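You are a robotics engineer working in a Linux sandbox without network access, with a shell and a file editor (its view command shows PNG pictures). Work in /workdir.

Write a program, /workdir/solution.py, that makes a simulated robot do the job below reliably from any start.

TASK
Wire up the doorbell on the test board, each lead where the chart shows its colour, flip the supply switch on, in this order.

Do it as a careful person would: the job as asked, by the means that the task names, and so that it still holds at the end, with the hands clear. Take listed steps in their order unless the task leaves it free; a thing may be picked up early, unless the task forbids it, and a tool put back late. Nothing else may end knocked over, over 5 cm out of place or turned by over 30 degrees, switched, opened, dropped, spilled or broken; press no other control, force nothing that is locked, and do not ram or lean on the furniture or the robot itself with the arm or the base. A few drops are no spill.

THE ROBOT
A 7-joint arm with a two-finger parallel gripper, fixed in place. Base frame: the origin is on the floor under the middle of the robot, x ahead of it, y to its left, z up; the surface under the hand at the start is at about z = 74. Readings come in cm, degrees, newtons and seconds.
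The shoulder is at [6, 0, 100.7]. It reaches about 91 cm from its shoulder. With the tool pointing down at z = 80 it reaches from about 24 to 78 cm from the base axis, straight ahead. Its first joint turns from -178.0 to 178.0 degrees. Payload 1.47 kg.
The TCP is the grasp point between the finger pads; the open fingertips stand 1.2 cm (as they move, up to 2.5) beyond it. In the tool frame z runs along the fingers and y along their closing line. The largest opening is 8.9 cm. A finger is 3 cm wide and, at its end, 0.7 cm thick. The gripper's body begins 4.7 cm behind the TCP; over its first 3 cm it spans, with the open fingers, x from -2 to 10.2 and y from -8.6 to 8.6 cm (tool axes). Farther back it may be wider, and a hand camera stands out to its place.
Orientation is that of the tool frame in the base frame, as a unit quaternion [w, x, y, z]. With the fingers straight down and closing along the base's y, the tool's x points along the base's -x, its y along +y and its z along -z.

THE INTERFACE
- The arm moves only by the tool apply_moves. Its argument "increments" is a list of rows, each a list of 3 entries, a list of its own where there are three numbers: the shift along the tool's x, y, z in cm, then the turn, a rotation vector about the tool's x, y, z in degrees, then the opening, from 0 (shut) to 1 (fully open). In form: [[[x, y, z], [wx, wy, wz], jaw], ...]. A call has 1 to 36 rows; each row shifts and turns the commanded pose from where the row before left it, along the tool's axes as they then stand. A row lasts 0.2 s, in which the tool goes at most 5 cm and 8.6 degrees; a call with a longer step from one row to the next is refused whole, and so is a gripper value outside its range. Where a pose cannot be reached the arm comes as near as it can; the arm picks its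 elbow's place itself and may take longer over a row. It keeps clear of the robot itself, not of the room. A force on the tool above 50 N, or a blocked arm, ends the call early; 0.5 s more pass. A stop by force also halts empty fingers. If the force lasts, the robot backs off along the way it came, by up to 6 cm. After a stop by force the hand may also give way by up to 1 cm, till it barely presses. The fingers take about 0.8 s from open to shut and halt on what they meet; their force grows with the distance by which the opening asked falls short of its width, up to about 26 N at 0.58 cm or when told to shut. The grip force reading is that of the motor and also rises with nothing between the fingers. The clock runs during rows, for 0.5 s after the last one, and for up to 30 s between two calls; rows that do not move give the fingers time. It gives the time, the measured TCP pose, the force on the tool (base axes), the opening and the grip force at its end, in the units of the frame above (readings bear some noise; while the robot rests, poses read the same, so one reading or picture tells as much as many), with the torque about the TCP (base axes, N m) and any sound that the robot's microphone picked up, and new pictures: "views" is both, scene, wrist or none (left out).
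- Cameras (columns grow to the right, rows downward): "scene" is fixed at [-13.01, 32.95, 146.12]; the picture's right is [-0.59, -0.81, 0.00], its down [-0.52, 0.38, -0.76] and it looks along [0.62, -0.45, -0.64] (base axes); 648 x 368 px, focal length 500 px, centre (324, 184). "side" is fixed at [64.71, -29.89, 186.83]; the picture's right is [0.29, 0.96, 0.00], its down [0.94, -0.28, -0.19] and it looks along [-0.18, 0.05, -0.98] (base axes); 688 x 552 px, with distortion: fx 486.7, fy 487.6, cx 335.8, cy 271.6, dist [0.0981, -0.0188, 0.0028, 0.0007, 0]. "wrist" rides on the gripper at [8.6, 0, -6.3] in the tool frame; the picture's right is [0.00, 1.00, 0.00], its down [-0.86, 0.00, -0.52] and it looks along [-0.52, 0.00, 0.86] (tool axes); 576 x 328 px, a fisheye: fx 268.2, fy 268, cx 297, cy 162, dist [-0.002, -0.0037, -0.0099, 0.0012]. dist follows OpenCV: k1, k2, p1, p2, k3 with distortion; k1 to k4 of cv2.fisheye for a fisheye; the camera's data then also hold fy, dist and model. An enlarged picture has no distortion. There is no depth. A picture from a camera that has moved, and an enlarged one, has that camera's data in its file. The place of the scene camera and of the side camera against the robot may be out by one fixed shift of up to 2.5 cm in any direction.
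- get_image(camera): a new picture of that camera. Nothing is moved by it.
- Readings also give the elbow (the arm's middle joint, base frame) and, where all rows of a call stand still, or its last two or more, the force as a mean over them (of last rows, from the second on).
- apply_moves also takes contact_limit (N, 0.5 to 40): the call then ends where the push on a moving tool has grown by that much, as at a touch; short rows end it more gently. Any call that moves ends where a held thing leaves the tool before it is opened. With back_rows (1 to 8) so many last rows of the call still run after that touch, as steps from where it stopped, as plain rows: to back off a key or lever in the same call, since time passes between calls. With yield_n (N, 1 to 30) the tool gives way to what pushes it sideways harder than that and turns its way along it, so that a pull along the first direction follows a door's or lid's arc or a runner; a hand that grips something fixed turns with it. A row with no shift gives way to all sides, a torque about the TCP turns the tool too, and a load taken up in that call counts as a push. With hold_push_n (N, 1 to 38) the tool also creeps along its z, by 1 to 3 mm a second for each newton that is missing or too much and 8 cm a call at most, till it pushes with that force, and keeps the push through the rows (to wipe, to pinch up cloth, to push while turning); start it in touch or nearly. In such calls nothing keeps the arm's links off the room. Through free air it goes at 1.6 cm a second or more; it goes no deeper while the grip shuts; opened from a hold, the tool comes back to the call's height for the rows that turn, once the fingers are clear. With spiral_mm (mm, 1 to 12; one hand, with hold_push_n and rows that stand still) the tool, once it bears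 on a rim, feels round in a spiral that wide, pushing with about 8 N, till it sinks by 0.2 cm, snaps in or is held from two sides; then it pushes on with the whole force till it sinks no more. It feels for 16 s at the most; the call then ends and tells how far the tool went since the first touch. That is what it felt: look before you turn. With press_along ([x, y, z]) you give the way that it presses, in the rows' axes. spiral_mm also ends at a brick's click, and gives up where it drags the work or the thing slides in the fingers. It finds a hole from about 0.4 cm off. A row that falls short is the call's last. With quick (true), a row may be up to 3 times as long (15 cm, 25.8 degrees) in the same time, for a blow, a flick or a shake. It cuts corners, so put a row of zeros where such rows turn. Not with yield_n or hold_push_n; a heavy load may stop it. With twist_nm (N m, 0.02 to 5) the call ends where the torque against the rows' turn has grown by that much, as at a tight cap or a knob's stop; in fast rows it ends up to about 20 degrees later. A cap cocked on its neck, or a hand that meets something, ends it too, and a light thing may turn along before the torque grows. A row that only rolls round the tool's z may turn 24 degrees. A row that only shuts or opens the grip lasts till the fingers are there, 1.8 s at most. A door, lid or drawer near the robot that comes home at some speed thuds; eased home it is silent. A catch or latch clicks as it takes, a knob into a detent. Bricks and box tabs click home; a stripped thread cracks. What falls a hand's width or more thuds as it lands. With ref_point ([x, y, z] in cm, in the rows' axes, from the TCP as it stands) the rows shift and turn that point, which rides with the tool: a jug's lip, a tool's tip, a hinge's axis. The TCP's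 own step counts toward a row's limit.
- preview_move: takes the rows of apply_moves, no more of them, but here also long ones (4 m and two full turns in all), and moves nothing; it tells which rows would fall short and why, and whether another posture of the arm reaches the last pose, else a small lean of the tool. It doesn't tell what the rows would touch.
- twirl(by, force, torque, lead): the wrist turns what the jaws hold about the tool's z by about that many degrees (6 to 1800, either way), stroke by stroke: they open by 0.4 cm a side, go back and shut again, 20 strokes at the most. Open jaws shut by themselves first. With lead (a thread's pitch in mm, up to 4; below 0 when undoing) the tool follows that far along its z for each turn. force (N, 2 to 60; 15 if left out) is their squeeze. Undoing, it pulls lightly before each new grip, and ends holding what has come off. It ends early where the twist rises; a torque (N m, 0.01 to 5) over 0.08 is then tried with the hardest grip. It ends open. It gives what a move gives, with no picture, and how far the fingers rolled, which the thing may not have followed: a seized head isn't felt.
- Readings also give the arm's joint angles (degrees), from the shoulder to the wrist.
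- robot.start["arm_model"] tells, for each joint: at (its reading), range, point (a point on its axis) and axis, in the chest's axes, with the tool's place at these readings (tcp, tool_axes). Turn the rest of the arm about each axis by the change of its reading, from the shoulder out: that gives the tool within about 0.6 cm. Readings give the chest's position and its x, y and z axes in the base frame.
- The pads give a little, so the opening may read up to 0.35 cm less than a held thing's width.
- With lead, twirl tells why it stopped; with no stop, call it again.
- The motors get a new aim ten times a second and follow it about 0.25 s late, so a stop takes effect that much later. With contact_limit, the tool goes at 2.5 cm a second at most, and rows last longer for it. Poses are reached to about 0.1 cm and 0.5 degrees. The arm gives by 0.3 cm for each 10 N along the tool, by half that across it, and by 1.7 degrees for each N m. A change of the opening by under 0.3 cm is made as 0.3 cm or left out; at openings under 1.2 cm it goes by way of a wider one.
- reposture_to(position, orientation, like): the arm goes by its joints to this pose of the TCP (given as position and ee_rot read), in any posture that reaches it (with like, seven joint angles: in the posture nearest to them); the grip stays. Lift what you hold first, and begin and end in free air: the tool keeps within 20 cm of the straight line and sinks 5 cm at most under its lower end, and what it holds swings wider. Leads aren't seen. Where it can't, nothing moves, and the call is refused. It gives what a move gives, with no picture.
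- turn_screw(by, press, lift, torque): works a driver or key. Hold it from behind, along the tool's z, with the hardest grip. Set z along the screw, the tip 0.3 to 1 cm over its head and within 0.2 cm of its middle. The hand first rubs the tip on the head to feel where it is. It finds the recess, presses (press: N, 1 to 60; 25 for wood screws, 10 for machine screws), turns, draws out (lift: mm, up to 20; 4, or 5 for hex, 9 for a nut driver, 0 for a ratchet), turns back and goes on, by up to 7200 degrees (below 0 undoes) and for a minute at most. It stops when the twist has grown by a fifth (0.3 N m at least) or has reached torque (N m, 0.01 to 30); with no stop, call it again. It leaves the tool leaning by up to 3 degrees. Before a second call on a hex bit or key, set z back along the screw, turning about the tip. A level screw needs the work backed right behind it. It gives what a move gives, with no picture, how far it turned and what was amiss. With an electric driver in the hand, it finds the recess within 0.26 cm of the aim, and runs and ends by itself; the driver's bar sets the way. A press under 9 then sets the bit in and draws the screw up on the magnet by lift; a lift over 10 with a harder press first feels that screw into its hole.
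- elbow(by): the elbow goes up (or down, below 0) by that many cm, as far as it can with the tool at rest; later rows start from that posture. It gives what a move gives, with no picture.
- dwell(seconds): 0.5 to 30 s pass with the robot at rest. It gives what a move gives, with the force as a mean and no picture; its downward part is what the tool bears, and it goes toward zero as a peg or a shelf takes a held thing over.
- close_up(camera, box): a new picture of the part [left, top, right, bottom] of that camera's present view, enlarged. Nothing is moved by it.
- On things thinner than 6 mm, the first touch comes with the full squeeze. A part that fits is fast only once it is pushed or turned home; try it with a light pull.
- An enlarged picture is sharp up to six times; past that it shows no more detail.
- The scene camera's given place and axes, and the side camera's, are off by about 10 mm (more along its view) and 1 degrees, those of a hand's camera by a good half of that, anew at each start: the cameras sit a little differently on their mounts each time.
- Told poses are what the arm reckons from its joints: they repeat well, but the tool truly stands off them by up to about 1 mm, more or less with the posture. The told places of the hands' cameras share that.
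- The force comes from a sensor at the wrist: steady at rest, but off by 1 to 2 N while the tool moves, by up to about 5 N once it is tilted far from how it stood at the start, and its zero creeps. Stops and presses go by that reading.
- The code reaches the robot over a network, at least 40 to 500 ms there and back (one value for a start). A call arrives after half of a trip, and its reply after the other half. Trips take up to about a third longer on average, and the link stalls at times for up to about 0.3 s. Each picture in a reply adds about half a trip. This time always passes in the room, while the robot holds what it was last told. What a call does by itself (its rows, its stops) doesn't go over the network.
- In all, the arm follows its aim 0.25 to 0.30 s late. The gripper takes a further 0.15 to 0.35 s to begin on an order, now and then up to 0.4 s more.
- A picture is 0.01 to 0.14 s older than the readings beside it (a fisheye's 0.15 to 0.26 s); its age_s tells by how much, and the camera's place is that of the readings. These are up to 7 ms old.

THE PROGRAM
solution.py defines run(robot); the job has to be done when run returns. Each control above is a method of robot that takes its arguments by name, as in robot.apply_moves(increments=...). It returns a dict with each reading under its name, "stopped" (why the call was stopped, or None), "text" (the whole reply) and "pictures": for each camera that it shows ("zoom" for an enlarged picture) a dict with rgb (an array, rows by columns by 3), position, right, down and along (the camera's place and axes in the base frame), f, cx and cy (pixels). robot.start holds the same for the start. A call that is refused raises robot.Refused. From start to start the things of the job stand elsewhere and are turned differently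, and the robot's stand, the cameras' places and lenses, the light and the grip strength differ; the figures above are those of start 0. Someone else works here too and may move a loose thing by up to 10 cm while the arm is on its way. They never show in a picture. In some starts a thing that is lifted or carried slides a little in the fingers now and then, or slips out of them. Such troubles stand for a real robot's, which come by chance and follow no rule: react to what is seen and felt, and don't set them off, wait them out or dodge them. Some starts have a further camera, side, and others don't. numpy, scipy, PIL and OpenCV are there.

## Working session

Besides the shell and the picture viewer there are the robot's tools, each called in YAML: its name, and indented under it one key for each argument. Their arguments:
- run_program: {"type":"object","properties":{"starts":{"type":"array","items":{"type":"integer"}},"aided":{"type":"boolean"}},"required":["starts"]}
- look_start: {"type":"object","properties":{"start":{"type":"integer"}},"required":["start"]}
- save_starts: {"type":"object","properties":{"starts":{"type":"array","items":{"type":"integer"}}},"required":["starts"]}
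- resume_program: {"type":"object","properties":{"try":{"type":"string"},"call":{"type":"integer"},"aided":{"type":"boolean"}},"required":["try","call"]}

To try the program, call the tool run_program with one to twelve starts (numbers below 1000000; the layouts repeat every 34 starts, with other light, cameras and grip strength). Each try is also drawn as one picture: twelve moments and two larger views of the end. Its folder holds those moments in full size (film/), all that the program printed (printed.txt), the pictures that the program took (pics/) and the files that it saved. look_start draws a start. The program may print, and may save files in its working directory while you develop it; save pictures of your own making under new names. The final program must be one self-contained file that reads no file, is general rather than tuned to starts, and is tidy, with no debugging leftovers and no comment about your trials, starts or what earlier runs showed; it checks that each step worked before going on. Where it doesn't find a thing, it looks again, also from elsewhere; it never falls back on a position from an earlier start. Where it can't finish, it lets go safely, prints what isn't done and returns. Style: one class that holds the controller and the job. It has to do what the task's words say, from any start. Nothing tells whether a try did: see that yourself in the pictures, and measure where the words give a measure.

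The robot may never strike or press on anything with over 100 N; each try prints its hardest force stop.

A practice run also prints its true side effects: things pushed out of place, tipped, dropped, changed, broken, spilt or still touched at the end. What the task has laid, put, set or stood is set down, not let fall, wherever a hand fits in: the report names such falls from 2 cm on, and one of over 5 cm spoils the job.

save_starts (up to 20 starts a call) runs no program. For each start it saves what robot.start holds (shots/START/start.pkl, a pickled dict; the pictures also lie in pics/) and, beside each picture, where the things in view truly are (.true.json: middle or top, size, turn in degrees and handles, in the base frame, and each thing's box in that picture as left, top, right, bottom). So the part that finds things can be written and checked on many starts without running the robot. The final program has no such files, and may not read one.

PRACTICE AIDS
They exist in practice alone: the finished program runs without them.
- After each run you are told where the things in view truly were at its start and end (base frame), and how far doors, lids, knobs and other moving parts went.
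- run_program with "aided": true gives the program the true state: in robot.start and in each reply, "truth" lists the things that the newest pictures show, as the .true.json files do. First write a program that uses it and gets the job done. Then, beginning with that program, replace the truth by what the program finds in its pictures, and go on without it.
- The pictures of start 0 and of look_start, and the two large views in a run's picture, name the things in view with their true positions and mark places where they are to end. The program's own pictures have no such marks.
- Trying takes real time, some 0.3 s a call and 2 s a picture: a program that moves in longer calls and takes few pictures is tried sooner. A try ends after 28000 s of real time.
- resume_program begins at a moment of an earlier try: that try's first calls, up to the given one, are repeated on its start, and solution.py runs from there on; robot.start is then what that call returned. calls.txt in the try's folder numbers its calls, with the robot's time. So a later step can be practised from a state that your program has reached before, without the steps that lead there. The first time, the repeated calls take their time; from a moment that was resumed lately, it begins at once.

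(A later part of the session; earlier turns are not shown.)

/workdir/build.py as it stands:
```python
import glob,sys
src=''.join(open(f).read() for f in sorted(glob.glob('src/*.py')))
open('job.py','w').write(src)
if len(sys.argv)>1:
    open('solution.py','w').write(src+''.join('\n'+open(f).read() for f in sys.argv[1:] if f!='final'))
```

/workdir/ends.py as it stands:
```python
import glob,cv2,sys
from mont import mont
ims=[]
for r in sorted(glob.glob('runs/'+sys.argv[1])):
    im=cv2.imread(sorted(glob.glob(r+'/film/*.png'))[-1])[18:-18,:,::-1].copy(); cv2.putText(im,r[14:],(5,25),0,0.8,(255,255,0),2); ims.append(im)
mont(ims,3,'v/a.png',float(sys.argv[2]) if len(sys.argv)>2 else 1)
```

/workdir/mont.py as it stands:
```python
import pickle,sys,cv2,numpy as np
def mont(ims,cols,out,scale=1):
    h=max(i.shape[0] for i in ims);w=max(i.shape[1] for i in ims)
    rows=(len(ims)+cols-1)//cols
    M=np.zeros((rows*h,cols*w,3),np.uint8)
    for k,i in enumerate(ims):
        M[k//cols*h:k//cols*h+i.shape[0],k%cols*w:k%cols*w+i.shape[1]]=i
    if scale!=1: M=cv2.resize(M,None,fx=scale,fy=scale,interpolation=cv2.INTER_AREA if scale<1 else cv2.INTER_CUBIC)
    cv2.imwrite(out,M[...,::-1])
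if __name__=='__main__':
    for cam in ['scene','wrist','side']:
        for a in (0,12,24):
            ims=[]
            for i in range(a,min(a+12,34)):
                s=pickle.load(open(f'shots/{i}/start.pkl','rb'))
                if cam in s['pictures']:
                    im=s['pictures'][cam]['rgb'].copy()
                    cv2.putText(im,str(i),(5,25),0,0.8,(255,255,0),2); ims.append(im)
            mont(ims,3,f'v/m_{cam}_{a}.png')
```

```bash
cd /workdir && python3 build.py final && rm -rf src_v6 && cp -r src src_v6 && cp solution.py final_v6.py && tail -5 solution.py && grep -c "" solution.py && grep -nE "pickle|open\(|_Proxy" solution.py
```

```text
        self.withdraw()


def run(robot):
    DoorbellJob(robot).run()
1319
```

run_program:
  starts: [259071,546764,415484,601446,104720,359267,624423,756677,375313,24491,715232,497842]

```text
start 259071: the program ran to its end; ended at 918 s after 428 calls; force stops 0; side effects: none; picture: runs/044_start259071/film.png
truly, at the start (base frame, cm): patch lead middle [48.1, 42.8, 74.3]; banana plug middle [61.7, 42.8, 74.6], turned -103.0 degrees; banana plug middle [60.3, 36.8, 74.6], turned -103.0 degrees; patch lead middle [55.5, 31.0, 74.3]; banana plug middle [68.9, 29.0, 74.6], turned -112.0 degrees; banana plug middle [66.6, 23.3, 74.6], turned -112.0 degrees; patch lead middle [63.1, -32.2, 74.3]; banana plug middle [75.4, -27.6, 74.6], turned -124.0 degrees; banana plug middle [71.9, -32.8, 74.7], turned -124.0 degrees; patch lead middle [66.8, -43.9, 74.3]; banana plug middle [79.4, -38.8, 74.6], turned -81.0 degrees; banana plug middle [80.4, -44.9, 74.6], turned -81.0 degrees; supply switch middle [61.7, 0.7, 84.0], turned to -26.0 degrees (shut -26.0, open 26.0)
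truly, at the end (base frame, cm): patch lead middle [43.4, 5.3, 76.3]; banana plug middle [56.3, 8.7, 79.0], turned -90.0 degrees; banana plug middle [56.3, 2.1, 79.0], turned -90.0 degrees; patch lead middle [46.8, 2.2, 76.6]; banana plug middle [56.3, -9.3, 79.0], turned -90.0 degrees; banana plug middle [56.3, 13.5, 79.0], turned -90.0 degrees; patch lead middle [47.2, -12.7, 76.5]; banana plug middle [56.3, -20.7, 79.0], turned -90.0 degrees; banana plug middle [56.3, -2.7, 79.0], turned -90.0 degrees; patch lead middle [43.6, -20.2, 76.4]; banana plug middle [56.3, -14.1, 79.0], turned -90.0 degrees; banana plug middle [56.3, -25.5, 79.0], turned -90.0 degrees; supply switch middle [61.7, -1.3, 84.0], turned to 25.9 degrees (shut -26.0, open 26.0)
truly, parts that move: supply switch turns from -26 (shut) to 26 (open) degrees: -26 at the start, -26 to 25.9 on the way, 25.9 at the end
The doorbell is wired as charted and the supply is on.

start 546764: the program ran to its end; ended at 968 s after 488 calls; force stops 0; side effects: none; picture: runs/044_start546764/film.png
truly, at the start (base frame, cm): patch lead middle [64.5, 45.8, 74.3]; banana plug middle [78.0, 44.1, 74.6], turned -111.0 degrees; banana plug middle [75.8, 38.3, 74.6], turned -111.0 degrees; patch lead middle [47.5, 33.1, 74.3]; banana plug middle [61.1, 33.8, 74.6], turned -101.0 degrees; banana plug middle [59.9, 27.7, 74.6], turned -101.0 degrees; patch lead middle [51.8, -31.7, 74.5]; banana plug middle [64.5, -26.9, 74.6], turned -75.0 degrees; banana plug middle [63.9, -28.6, 74.8], turned -72.0 degrees; patch lead middle [55.8, -37.6, 74.3]; banana plug middle [69.0, -39.6, 74.6], turned -113.0 degrees; banana plug middle [66.4, -46.7, 74.6], turned -120.0 degrees; supply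 switch middle [61.8, 5.7, 84.0], turned to -26.0 degrees (shut -26.0, open 26.0)
truly, at the end (base frame, cm): patch lead middle [43.4, 10.4, 76.4]; banana plug middle [56.3, 13.7, 79.0], turned -90.0 degrees; banana plug middle [56.3, 7.1, 79.0], turned -90.0 degrees; patch lead middle [46.7, 7.0, 76.9]; banana plug middle [56.3, -4.3, 79.0], turned -90.0 degrees; banana plug middle [56.3, 18.5, 79.0], turned -90.0 degrees; patch lead middle [44.0, -7.2, 77.1]; banana plug middle [56.3, -15.7, 79.0], turned 90.0 degrees; banana plug middle [56.3, 2.3, 79.0], turned -90.0 degrees; patch lead middle [44.9, -13.9, 76.2]; banana plug middle [56.3, -20.5, 79.0], turned -90.0 degrees; banana plug middle [56.3, -9.1, 79.0], turned -90.0 degrees; supply switch middle [61.8, 3.7, 84.0], turned to 25.9 degrees (shut -26.0, open 26.0)
truly, parts that move: supply switch turns from -26 (shut) to 26 (open) degrees: -26 at the start, -26 to 25.9 on the way, 25.9 at the end
The doorbell is wired as charted and the supply is on.

start 415484: the program ran to its end; ended at 776 s after 430 calls; force stops 0; side effects: none; picture: runs/044_start415484/film.png
truly, at the start (base frame, cm): patch lead middle [55.2, 48.6, 74.3]; banana plug middle [67.6, 43.1, 74.6], turned -127.0 degrees; banana plug middle [63.9, 38.1, 74.6], turned -127.0 degrees; patch lead middle [50.0, 31.3, 74.3]; banana plug middle [63.5, 31.5, 74.6], turned -102.0 degrees; banana plug middle [62.2, 25.5, 74.6], turned -102.0 degrees; patch lead middle [61.1, -29.0, 74.8]; banana plug middle [74.4, -29.2, 74.6], turned -105.0 degrees; banana plug middle [72.8, -35.2, 74.6], turned -105.0 degrees; patch lead middle [39.9, -41.1, 74.3]; banana plug middle [50.8, -33.1, 74.6], turned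 -67.0 degrees; banana plug middle [53.2, -38.8, 74.6], turned -67.0 degrees; supply switch middle [56.8, 5.7, 84.0], turned to -26.0 degrees (shut -26.0, open 26.0)
truly, at the end (base frame, cm): patch lead middle [38.5, 10.4, 76.3]; banana plug middle [51.3, 13.7, 79.0], turned -90.0 degrees; banana plug middle [51.3, 7.1, 79.0], turned -90.0 degrees; patch lead middle [41.8, 7.0, 76.7]; banana plug middle [51.3, -4.3, 79.0], turned -90.0 degrees; banana plug middle [51.3, 18.5, 79.0], turned -90.0 degrees; patch lead middle [41.1, -6.6, 76.9]; banana plug middle [51.3, -15.7, 79.0], turned -90.0 degrees; banana plug middle [51.3, 2.3, 79.0], turned -90.0 degrees; patch lead middle [38.6, -14.8, 76.3]; banana plug middle [51.3, -9.1, 79.0], turned -90.0 degrees; banana plug middle [51.3, -20.5, 79.0], turned -90.0 degrees; supply switch middle [56.8, 3.7, 84.0], turned to 25.9 degrees (shut -26.0, open 26.0)
truly, parts that move: supply switch turns from -26 (shut) to 26 (open) degrees: -26 at the start, -26 to 25.9 on the way, 25.9 at the end
The doorbell is wired as charted and the supply is on.

start 601446: the program ran to its end; ended at 952 s after 480 calls; force stops 0; side effects: none; picture: runs/044_start601446/film.png
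truly, at the start (base frame, cm): patch lead middle [63.9, 37.3, 74.5]; banana plug middle [72.7, 47.1, 74.6], turned -57.0 degrees; banana plug middle [76.8, 42.5, 74.6], turned -58.0 degrees; patch lead middle [64.9, 33.6, 74.3]; banana plug middle [78.3, 36.1, 74.6], turned -91.0 degrees; banana plug middle [77.9, 30.4, 74.6], turned -88.0 degrees; patch lead middle [53.3, -27.9, 74.3]; banana plug middle [66.0, -23.1, 74.6], turned -83.0 degrees; banana plug middle [66.8, -29.3, 74.6], turned -83.0 degrees; patch lead middle [62.7, -35.1, 74.3]; banana plug middle [76.6, -36.9, 74.6], turned -126.0 degrees; banana plug middle [72.9, -41.9, 74.6], turned -126.0 degrees; supply switch middle [61.7, 10.7, 84.0], turned to -26.0 degrees (shut -26.0, open 26.0)
truly, at the end (base frame, cm): patch lead middle [45.6, 12.9, 76.4]; banana plug middle [56.3, 12.1, 79.0], turned -90.0 degrees; banana plug middle [56.3, 18.7, 79.0], turned -90.0 degrees; patch lead middle [45.5, 10.8, 76.5]; banana plug middle [56.3, 23.5, 79.0], turned -90.0 degrees; banana plug middle [56.3, 0.7, 79.0], turned -90.0 degrees; patch lead middle [46.1, -1.4, 76.4]; banana plug middle [56.3, -10.7, 79.0], turned -90.0 degrees; banana plug middle [56.3, 7.3, 79.0], turned -90.0 degrees; patch lead middle [44.4, -7.8, 76.5]; banana plug middle [56.3, -15.5, 79.0], turned 90.0 degrees; banana plug middle [56.3, -4.1, 79.0], turned -90.0 degrees; supply switch middle [61.7, 8.7, 84.0], turned to 25.9 degrees (shut -26.0, open 26.0)
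truly, parts that move: supply switch turns from -26 (shut) to 26 (open) degrees: -26 at the start, -26 to 25.9 on the way, 25.9 at the end
The doorbell is wired as charted and the supply is on.

start 104720: the program ran to its end; ended at 914 s after 443 calls; force stops 0; side effects: none; picture: runs/044_start104720/film.png
truly, at the start (base frame, cm): patch lead middle [47.6, 36.7, 74.3]; banana plug middle [60.2, 31.8, 74.6], turned -125.0 degrees; banana plug middle [56.7, 26.7, 74.6], turned -125.0 degrees; patch lead middle [48.9, 17.1, 74.3]; banana plug middle [62.2, 20.1, 74.6], turned -90.0 degrees; banana plug middle [62.1, 13.9, 74.6], turned -90.0 degrees; patch lead middle [61.5, -45.2, 74.3]; banana plug middle [75.0, -42.5, 74.6], turned -96.0 degrees; banana plug middle [74.3, -48.7, 74.6], turned -96.0 degrees; patch lead middle [43.7, -63.9, 74.3]; banana plug middle [56.0, -58.4, 74.6], turned -79.0 degrees; banana plug middle [57.2, -64.5, 74.6], turned -79.0 degrees; supply switch middle [56.7, -9.3, 84.0], turned to -26.0 degrees (shut -26.0, open 26.0)
truly, at the end (base frame, cm): patch lead middle [38.4, -4.4, 76.3]; banana plug middle [51.3, -1.3, 79.0], turned -90.0 degrees; banana plug middle [51.3, -7.9, 79.0], turned -90.0 degrees; patch lead middle [41.5, -7.9, 77.1]; banana plug middle [51.3, -19.3, 79.0], turned -90.0 degrees; banana plug middle [51.3, 3.5, 79.0], turned -90.0 degrees; patch lead middle [40.6, -21.6, 76.8]; banana plug middle [51.3, -30.7, 79.0], turned -90.0 degrees; banana plug middle [51.3, -12.7, 79.0], turned -90.0 degrees; patch lead middle [38.6, -29.7, 76.3]; banana plug middle [51.3, -24.1, 79.0], turned -90.0 degrees; banana plug middle [51.3, -35.5, 79.0], turned -90.0 degrees;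 supply switch middle [56.7, -11.3, 84.0], turned to 25.9 degrees (shut -26.0, open 26.0)
truly, parts that move: supply switch turns from -26 (shut) to 26 (open) degrees: -26 at the start, -26 to 25.9 on the way, 25.9 at the end
The doorbell is wired as charted and the supply is on.

start 359267: the program ran to its end; ended at 729 s after 393 calls; force stops 0; side effects: none; picture: runs/044_start359267/film.png
truly, at the start (base frame, cm): patch lead middle [39.1, 32.1, 74.3]; banana plug middle [51.3, 38.2, 74.6], turned -77.0 degrees; banana plug middle [52.7, 32.2, 74.6], turned -77.0 degrees; patch lead middle [45.3, 24.2, 74.3]; banana plug middle [58.4, 27.9, 74.6], turned -87.0 degrees; banana plug middle [58.7, 21.7, 74.6], turned -87.0 degrees; patch lead middle [53.3, -34.7, 74.3]; banana plug middle [66.9, -35.0, 74.6], turned -105.0 degrees; banana plug middle [65.3, -41.0, 74.6], turned -105.0 degrees; patch lead middle [41.0, -52.5, 74.3]; banana plug middle [51.7, -44.1, 74.6], turned -65.0 degrees; banana plug middle [54.3, -49.7, 74.6], turned -65.0 degrees; supply switch middle [56.8, 0.7, 84.0], turned to -26.0 degrees (shut -26.0, open 26.0)
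truly, at the end (base frame, cm): patch lead middle [38.4, 5.2, 76.4]; banana plug middle [51.3, 8.7, 79.0], turned -90.0 degrees; banana plug middle [51.3, 2.1, 79.0], turned -90.0 degrees; patch lead middle [41.7, 2.0, 76.8]; banana plug middle [51.3, -9.3, 79.0], turned -90.0 degrees; banana plug middle [51.3, 13.5, 79.0], turned -90.0 degrees; patch lead middle [40.7, -11.8, 76.6]; banana plug middle [51.3, -20.7, 79.0], turned -90.0 degrees; banana plug middle [51.3, -2.7, 79.0], turned -90.0 degrees; patch lead middle [38.6, -19.9, 76.4]; banana plug middle [51.3, -14.1, 79.0], turned -90.0 degrees; banana plug middle [51.3, -25.5, 79.0], turned -90.0 degrees; supply switch middle [56.8, -1.3, 84.0], turned to 25.9 degrees (shut -26.0, open 26.0)
truly, parts that move: supply switch turns from -26 (shut) to 26 (open) degrees: -26 at the start, -26 to 25.9 on the way, 25.9 at the end
The doorbell is wired as charted and the supply is on.

start 624423: the program ran to its end; ended at 1056 s after 485 calls; force stops 0; side effects: none; picture: runs/044_start624423/film.png
truly, at the start (base frame, cm): patch lead middle [50.0, 51.4, 74.3]; banana plug middle [63.5, 52.9, 74.6], turned -97.0 degrees; banana plug middle [62.7, 46.7, 74.6], turned -97.0 degrees; patch lead middle [52.6, 40.9, 74.3]; banana plug middle [65.8, 38.1, 74.6], turned -115.0 degrees; banana plug middle [63.2, 32.5, 74.6], turned -115.0 degrees; patch lead middle [58.3, -33.6, 74.3]; banana plug middle [69.7, -26.3, 74.6], turned -70.0 degrees; banana plug middle [71.8, -32.1, 74.6], turned -71.0 degrees; patch lead middle [44.0, -45.7, 74.3]; banana plug middle [53.2, -35.7, 74.7], turned -56.0 degrees; banana plug middle [56.7, -40.9, 74.6], turned -56.0 degrees; supply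 switch middle [56.8, 10.7, 84.0], turned to -26.0 degrees (shut -26.0, open 26.0)
truly, at the end (base frame, cm): patch lead middle [38.5, 15.5, 76.3]; banana plug middle [51.3, 18.7, 79.0], turned -90.0 degrees; banana plug middle [51.3, 12.1, 79.0], turned -90.0 degrees; patch lead middle [41.7, 12.2, 76.8]; banana plug middle [51.3, 0.7, 79.0], turned -90.0 degrees; banana plug middle [51.3, 23.5, 79.0], turned -90.0 degrees; patch lead middle [41.3, -1.8, 76.5]; banana plug middle [51.3, -10.7, 79.0], turned -90.0 degrees; banana plug middle [51.3, 7.3, 79.0], turned -90.0 degrees; patch lead middle [45.2, -15.0, 77.1]; banana plug middle [51.3, -15.5, 79.0], turned -90.0 degrees; banana plug middle [51.3, -4.1, 79.0], turned -90.0 degrees; supply switch middle [56.8, 8.7, 84.0], turned to 25.9 degrees (shut -26.0, open 26.0)
truly, parts that move: supply switch turns from -26 (shut) to 26 (open) degrees: -26 at the start, -26 to 25.9 on the way, 25.9 at the end
The doorbell is wired as charted and the supply is on.

start 756677: the program ran to its end; ended at 1125 s after 519 calls; force stops 0; side effects: none; picture: runs/044_start756677/film.png
truly, at the start (base frame, cm): patch lead middle [70.2, 26.3, 74.3]; banana plug middle [83.7, 27.4, 74.6], turned -99.0 degrees; banana plug middle [82.8, 21.3, 74.6], turned -99.0 degrees; patch lead middle [54.6, 26.8, 74.3]; banana plug middle [68.1, 27.7, 74.7], turned -99.0 degrees; banana plug middle [67.1, 21.6, 74.6], turned -99.0 degrees; patch lead middle [64.2, -32.6, 74.3]; banana plug middle [78.1, -31.4, 74.6], turned -118.0 degrees; banana plug middle [75.2, -36.8, 74.6], turned -118.0 degrees; patch lead middle [59.3, -51.0, 74.3]; banana plug middle [70.3, -43.1, 74.6], turned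 -68.0 degrees; banana plug middle [72.6, -48.9, 74.6], turned -68.0 degrees; supply switch middle [66.8, 0.7, 84.0], turned to -26.0 degrees (shut -26.0, open 26.0)
truly, at the end (base frame, cm): patch lead middle [48.4, 5.6, 76.4]; banana plug middle [61.3, 8.7, 79.0], turned -90.0 degrees; banana plug middle [61.3, 2.1, 79.0], turned -90.0 degrees; patch lead middle [53.1, 2.3, 76.5]; banana plug middle [61.3, -9.3, 79.0], turned -90.0 degrees; banana plug middle [61.3, 13.5, 79.0], turned -90.0 degrees; patch lead middle [56.0, -12.3, 76.8]; banana plug middle [61.3, -20.7, 79.0], turned -90.0 degrees; banana plug middle [61.3, -2.7, 79.0], turned -90.0 degrees; patch lead middle [48.6, -19.8, 76.4]; banana plug middle [61.3, -14.1, 79.0], turned -90.0 degrees; banana plug middle [61.3, -25.5, 79.0], turned -90.0 degrees; supply switch middle [66.8, -1.3, 84.0], turned to 25.9 degrees (shut -26.0, open 26.0)
truly, parts that move: supply switch turns from -26 (shut) to 26 (open) degrees: -26 at the start, -26 to 25.9 on the way, 25.9 at the end
The doorbell is wired as charted and the supply is on.

start 375313: the program ran to its end; ended at 879 s after 407 calls; force stops 0; side effects: none; picture: runs/044_start375313/film.png
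truly, at the start (base frame, cm): patch lead middle [49.5, 24.2, 74.3]; banana plug middle [62.7, 27.5, 74.6], turned -89.0 degrees; banana plug middle [62.8, 21.3, 74.6], turned -89.0 degrees; patch lead middle [33.7, 14.8, 74.3]; banana plug middle [47.0, 17.2, 74.6], turned -93.0 degrees; banana plug middle [46.7, 11.0, 74.6], turned -93.0 degrees; patch lead middle [38.4, -47.9, 74.3]; banana plug middle [51.7, -45.3, 74.6], turned -92.0 degrees; banana plug middle [51.5, -51.5, 74.6], turned -92.0 degrees; patch lead middle [46.8, -61.6, 74.3]; banana plug middle [60.1, -59.0, 74.6], turned -92.0 degrees; banana plug middle [59.9, -65.2, 74.6], turned -92.0 degrees; supply switch middle [51.7, -9.3, 84.0], turned to -26.0 degrees (shut -26.0, open 26.0)
truly, at the end (base frame, cm): patch lead middle [33.5, -4.3, 76.3]; banana plug middle [46.3, -1.3, 79.0], turned -90.0 degrees; banana plug middle [46.3, -7.9, 79.0], turned -90.0 degrees; patch lead middle [36.8, -8.0, 76.7]; banana plug middle [46.3, -19.3, 79.0], turned -90.0 degrees; banana plug middle [46.3, 3.5, 79.0], turned -90.0 degrees; patch lead middle [39.5, -25.1, 77.6]; banana plug middle [46.3, -30.7, 79.0], turned -90.0 degrees; banana plug middle [46.3, -12.7, 79.0], turned -90.0 degrees; patch lead middle [33.6, -29.8, 76.4]; banana plug middle [46.3, -24.1, 79.0], turned -90.0 degrees; banana plug middle [46.3, -35.5, 79.0], turned -90.0 degrees; supply switch middle [51.7, -11.3, 84.0], turned to 25.9 degrees (shut -26.0, open 26.0); wiring chart middle [77.6, -21.2, 87.3], turned -82.0 degrees
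truly, parts that move: supply switch turns from -26 (shut) to 26 (open) degrees: -26 at the start, -26 to 25.9 on the way, 25.9 at the end
The doorbell is wired as charted and the supply is on.

start 24491: the program ran to its end; ended at 978 s after 455 calls; force stops 0; side effects: none; picture: runs/044_start24491/film.png
truly, at the start (base frame, cm): patch lead middle [57.2, 20.8, 74.3]; banana plug middle [69.5, 25.9, 74.6], turned -88.0 degrees; banana plug middle [70.8, 19.8, 74.7], turned -81.0 degrees; patch lead middle [58.7, 16.9, 74.4]; banana plug middle [72.7, 13.7, 74.6], turned -117.0 degrees; banana plug middle [68.4, 8.6, 74.6], turned -108.0 degrees; patch lead middle [49.9, -47.4, 74.3]; banana plug middle [63.3, -45.4, 74.6], turned -95.0 degrees; banana plug middle [62.8, -51.6, 74.6], turned -95.0 degrees; patch lead middle [44.3, -69.1, 74.3]; banana plug middle [54.4, -60.0, 74.6], turned -61.0 degrees; banana plug middle [57.4, -65.4, 74.6], turned -61.0 degrees; supply switch middle [56.8, -9.3, 84.0], turned to -26.0 degrees (shut -26.0, open 26.0)
truly, at the end (base frame, cm): patch lead middle [40.7, -5.4, 78.9]; banana plug middle [51.3, -7.9, 79.0], turned -85.0 degrees; banana plug middle [51.3, -1.3, 79.0], turned 131.0 degrees; patch lead middle [43.0, -7.7, 76.6]; banana plug middle [51.3, -19.3, 79.0], turned -90.0 degrees; banana plug middle [51.3, 3.5, 79.0], turned -90.0 degrees; patch lead middle [41.0, -21.9, 76.3]; banana plug middle [51.3, -30.7, 79.0], turned -90.0 degrees; banana plug middle [51.3, -12.7, 79.0], turned -90.0 degrees; patch lead middle [38.6, -29.8, 76.4]; banana plug middle [51.3, -24.1, 79.0], turned -90.0 degrees; banana plug middle [51.3, -35.5, 79.0], turned -90.0 degrees; supply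 switch middle [56.8, -11.3, 84.0], turned to 25.9 degrees (shut -26.0, open 26.0)
truly, parts that move: supply switch turns from -26 (shut) to 26 (open) degrees: -26 at the start, -26 to 25.9 on the way, 25.9 at the end
The doorbell is wired as charted and the supply is on.

start 715232: the program ran to its end; ended at 908 s after 457 calls; force stops 0; side effects: none; picture: runs/044_start715232/film.png
truly, at the start (base frame, cm): patch lead middle [56.2, 37.3, 74.3]; banana plug middle [65.3, 47.4, 74.6], turned -55.0 degrees; banana plug middle [68.8, 42.3, 74.6], turned -55.0 degrees; patch lead middle [62.9, 24.4, 74.3]; banana plug middle [72.8, 25.4, 74.6], turned -61.0 degrees; banana plug middle [75.8, 20.0, 74.6], turned -61.0 degrees; patch lead middle [39.8, -27.5, 74.3]; banana plug middle [53.3, -28.3, 74.6], turned -107.0 degrees; banana plug middle [51.5, -34.3, 74.6], turned -107.0 degrees; patch lead middle [38.9, -36.8, 74.3]; banana plug middle [52.3, -39.1, 74.6], turned -113.0 degrees; banana plug middle [49.8, -44.8, 74.6], turned -113.0 degrees; supply switch middle [56.8, 5.7, 84.0], turned to -26.0 degrees (shut -26.0, open 26.0)
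truly, at the end (base frame, cm): patch lead middle [38.5, 10.6, 76.3]; banana plug middle [51.3, 13.7, 79.0], turned -90.0 degrees; banana plug middle [51.3, 7.1, 79.0], turned -90.0 degrees; patch lead middle [40.6, 9.1, 76.5]; banana plug middle [51.3, 18.5, 79.0], turned -90.0 degrees; banana plug middle [51.3, -4.3, 79.0], turned -90.0 degrees; patch lead middle [40.7, -6.5, 76.6]; banana plug middle [51.3, -15.7, 79.0], turned -90.0 degrees; banana plug middle [51.3, 2.3, 79.0], turned -90.0 degrees; patch lead middle [38.6, -14.8, 76.4]; banana plug middle [51.3, -9.1, 79.0], turned -90.0 degrees; banana plug middle [51.3, -20.5, 79.0], turned -90.0 degrees; supply switch middle [56.8, 3.7, 84.0], turned to 25.9 degrees (shut -26.0, open 26.0)
truly, parts that move: supply switch turns from -26 (shut) to 26 (open) degrees: -26 at the start, -26 to 25.9 on the way, 25.9 at the end
The doorbell is wired as charted and the supply is on.

start 497842: the program ran to its end; ended at 1014 s after 532 calls; force stops 0; side effects: none; picture: runs/044_start497842/film.png
truly, at the start (base frame, cm): patch lead middle [41.3, 47.1, 74.3]; banana plug middle [54.8, 48.1, 74.6], turned -99.0 degrees; banana plug middle [53.9, 42.0, 74.6], turned -99.0 degrees; patch lead middle [48.3, 38.3, 74.3]; banana plug middle [62.0, 36.2, 74.6], turned -119.0 degrees; banana plug middle [59.0, 30.8, 74.6], turned -119.0 degrees; patch lead middle [41.4, -28.2, 74.4]; banana plug middle [54.9, -29.8, 74.6], turned -111.0 degrees; banana plug middle [52.7, -35.6, 74.6], turned -109.0 degrees; patch lead middle [50.1, -36.2, 74.3]; banana plug middle [63.5, -37.9, 74.6], turned -111.0 degrees; banana plug middle [61.4, -43.8, 74.6], turned -111.0 degrees; supply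 switch middle [51.7, 5.7, 84.0], turned to -26.0 degrees (shut -26.0, open 26.0)
truly, at the end (base frame, cm): patch lead middle [33.4, 10.4, 76.4]; banana plug middle [46.3, 13.7, 79.0], turned -90.0 degrees; banana plug middle [46.3, 7.1, 79.0], turned -90.0 degrees; patch lead middle [36.8, 7.4, 76.8]; banana plug middle [46.3, -4.3, 79.0], turned -90.0 degrees; banana plug middle [46.3, 18.5, 79.0], turned -90.0 degrees; patch lead middle [36.8, -7.4, 77.6]; banana plug middle [46.3, -15.7, 79.0], turned -90.0 degrees; banana plug middle [46.3, 2.3, 79.0], turned -90.0 degrees; patch lead middle [36.9, -10.3, 77.6]; banana plug middle [46.3, -9.1, 79.0], turned -90.0 degrees; banana plug middle [46.3, -20.5, 79.0], turned -90.0 degrees; supply switch middle [51.7, 3.7, 84.0], turned to 25.9 degrees (shut -26.0, open 26.0); wiring chart middle [79.8, -2.9, 87.3], turned -93.0 degrees
truly, parts that move: supply switch turns from -26 (shut) to 26 (open) degrees: -26 at the start, -26 to 25.9 on the way, 25.9 at the end
The doorbell is wired as charted and the supply is on.
```

```bash
cd /workdir && cmp final_v6.py solution.py && echo same && wc solution.py && python3 ends.py '044*' && ls v/
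```

```text
same
 1319  8214 70874 solution.py
a.png
b.png
m_scene_0.png
m_scene_12.png
m_scene_24.png
m_side_0.png
m_side_12.png
m_side_24.png
m_wrist_0.png
m_wrist_12.png
m_wrist_24.png
```

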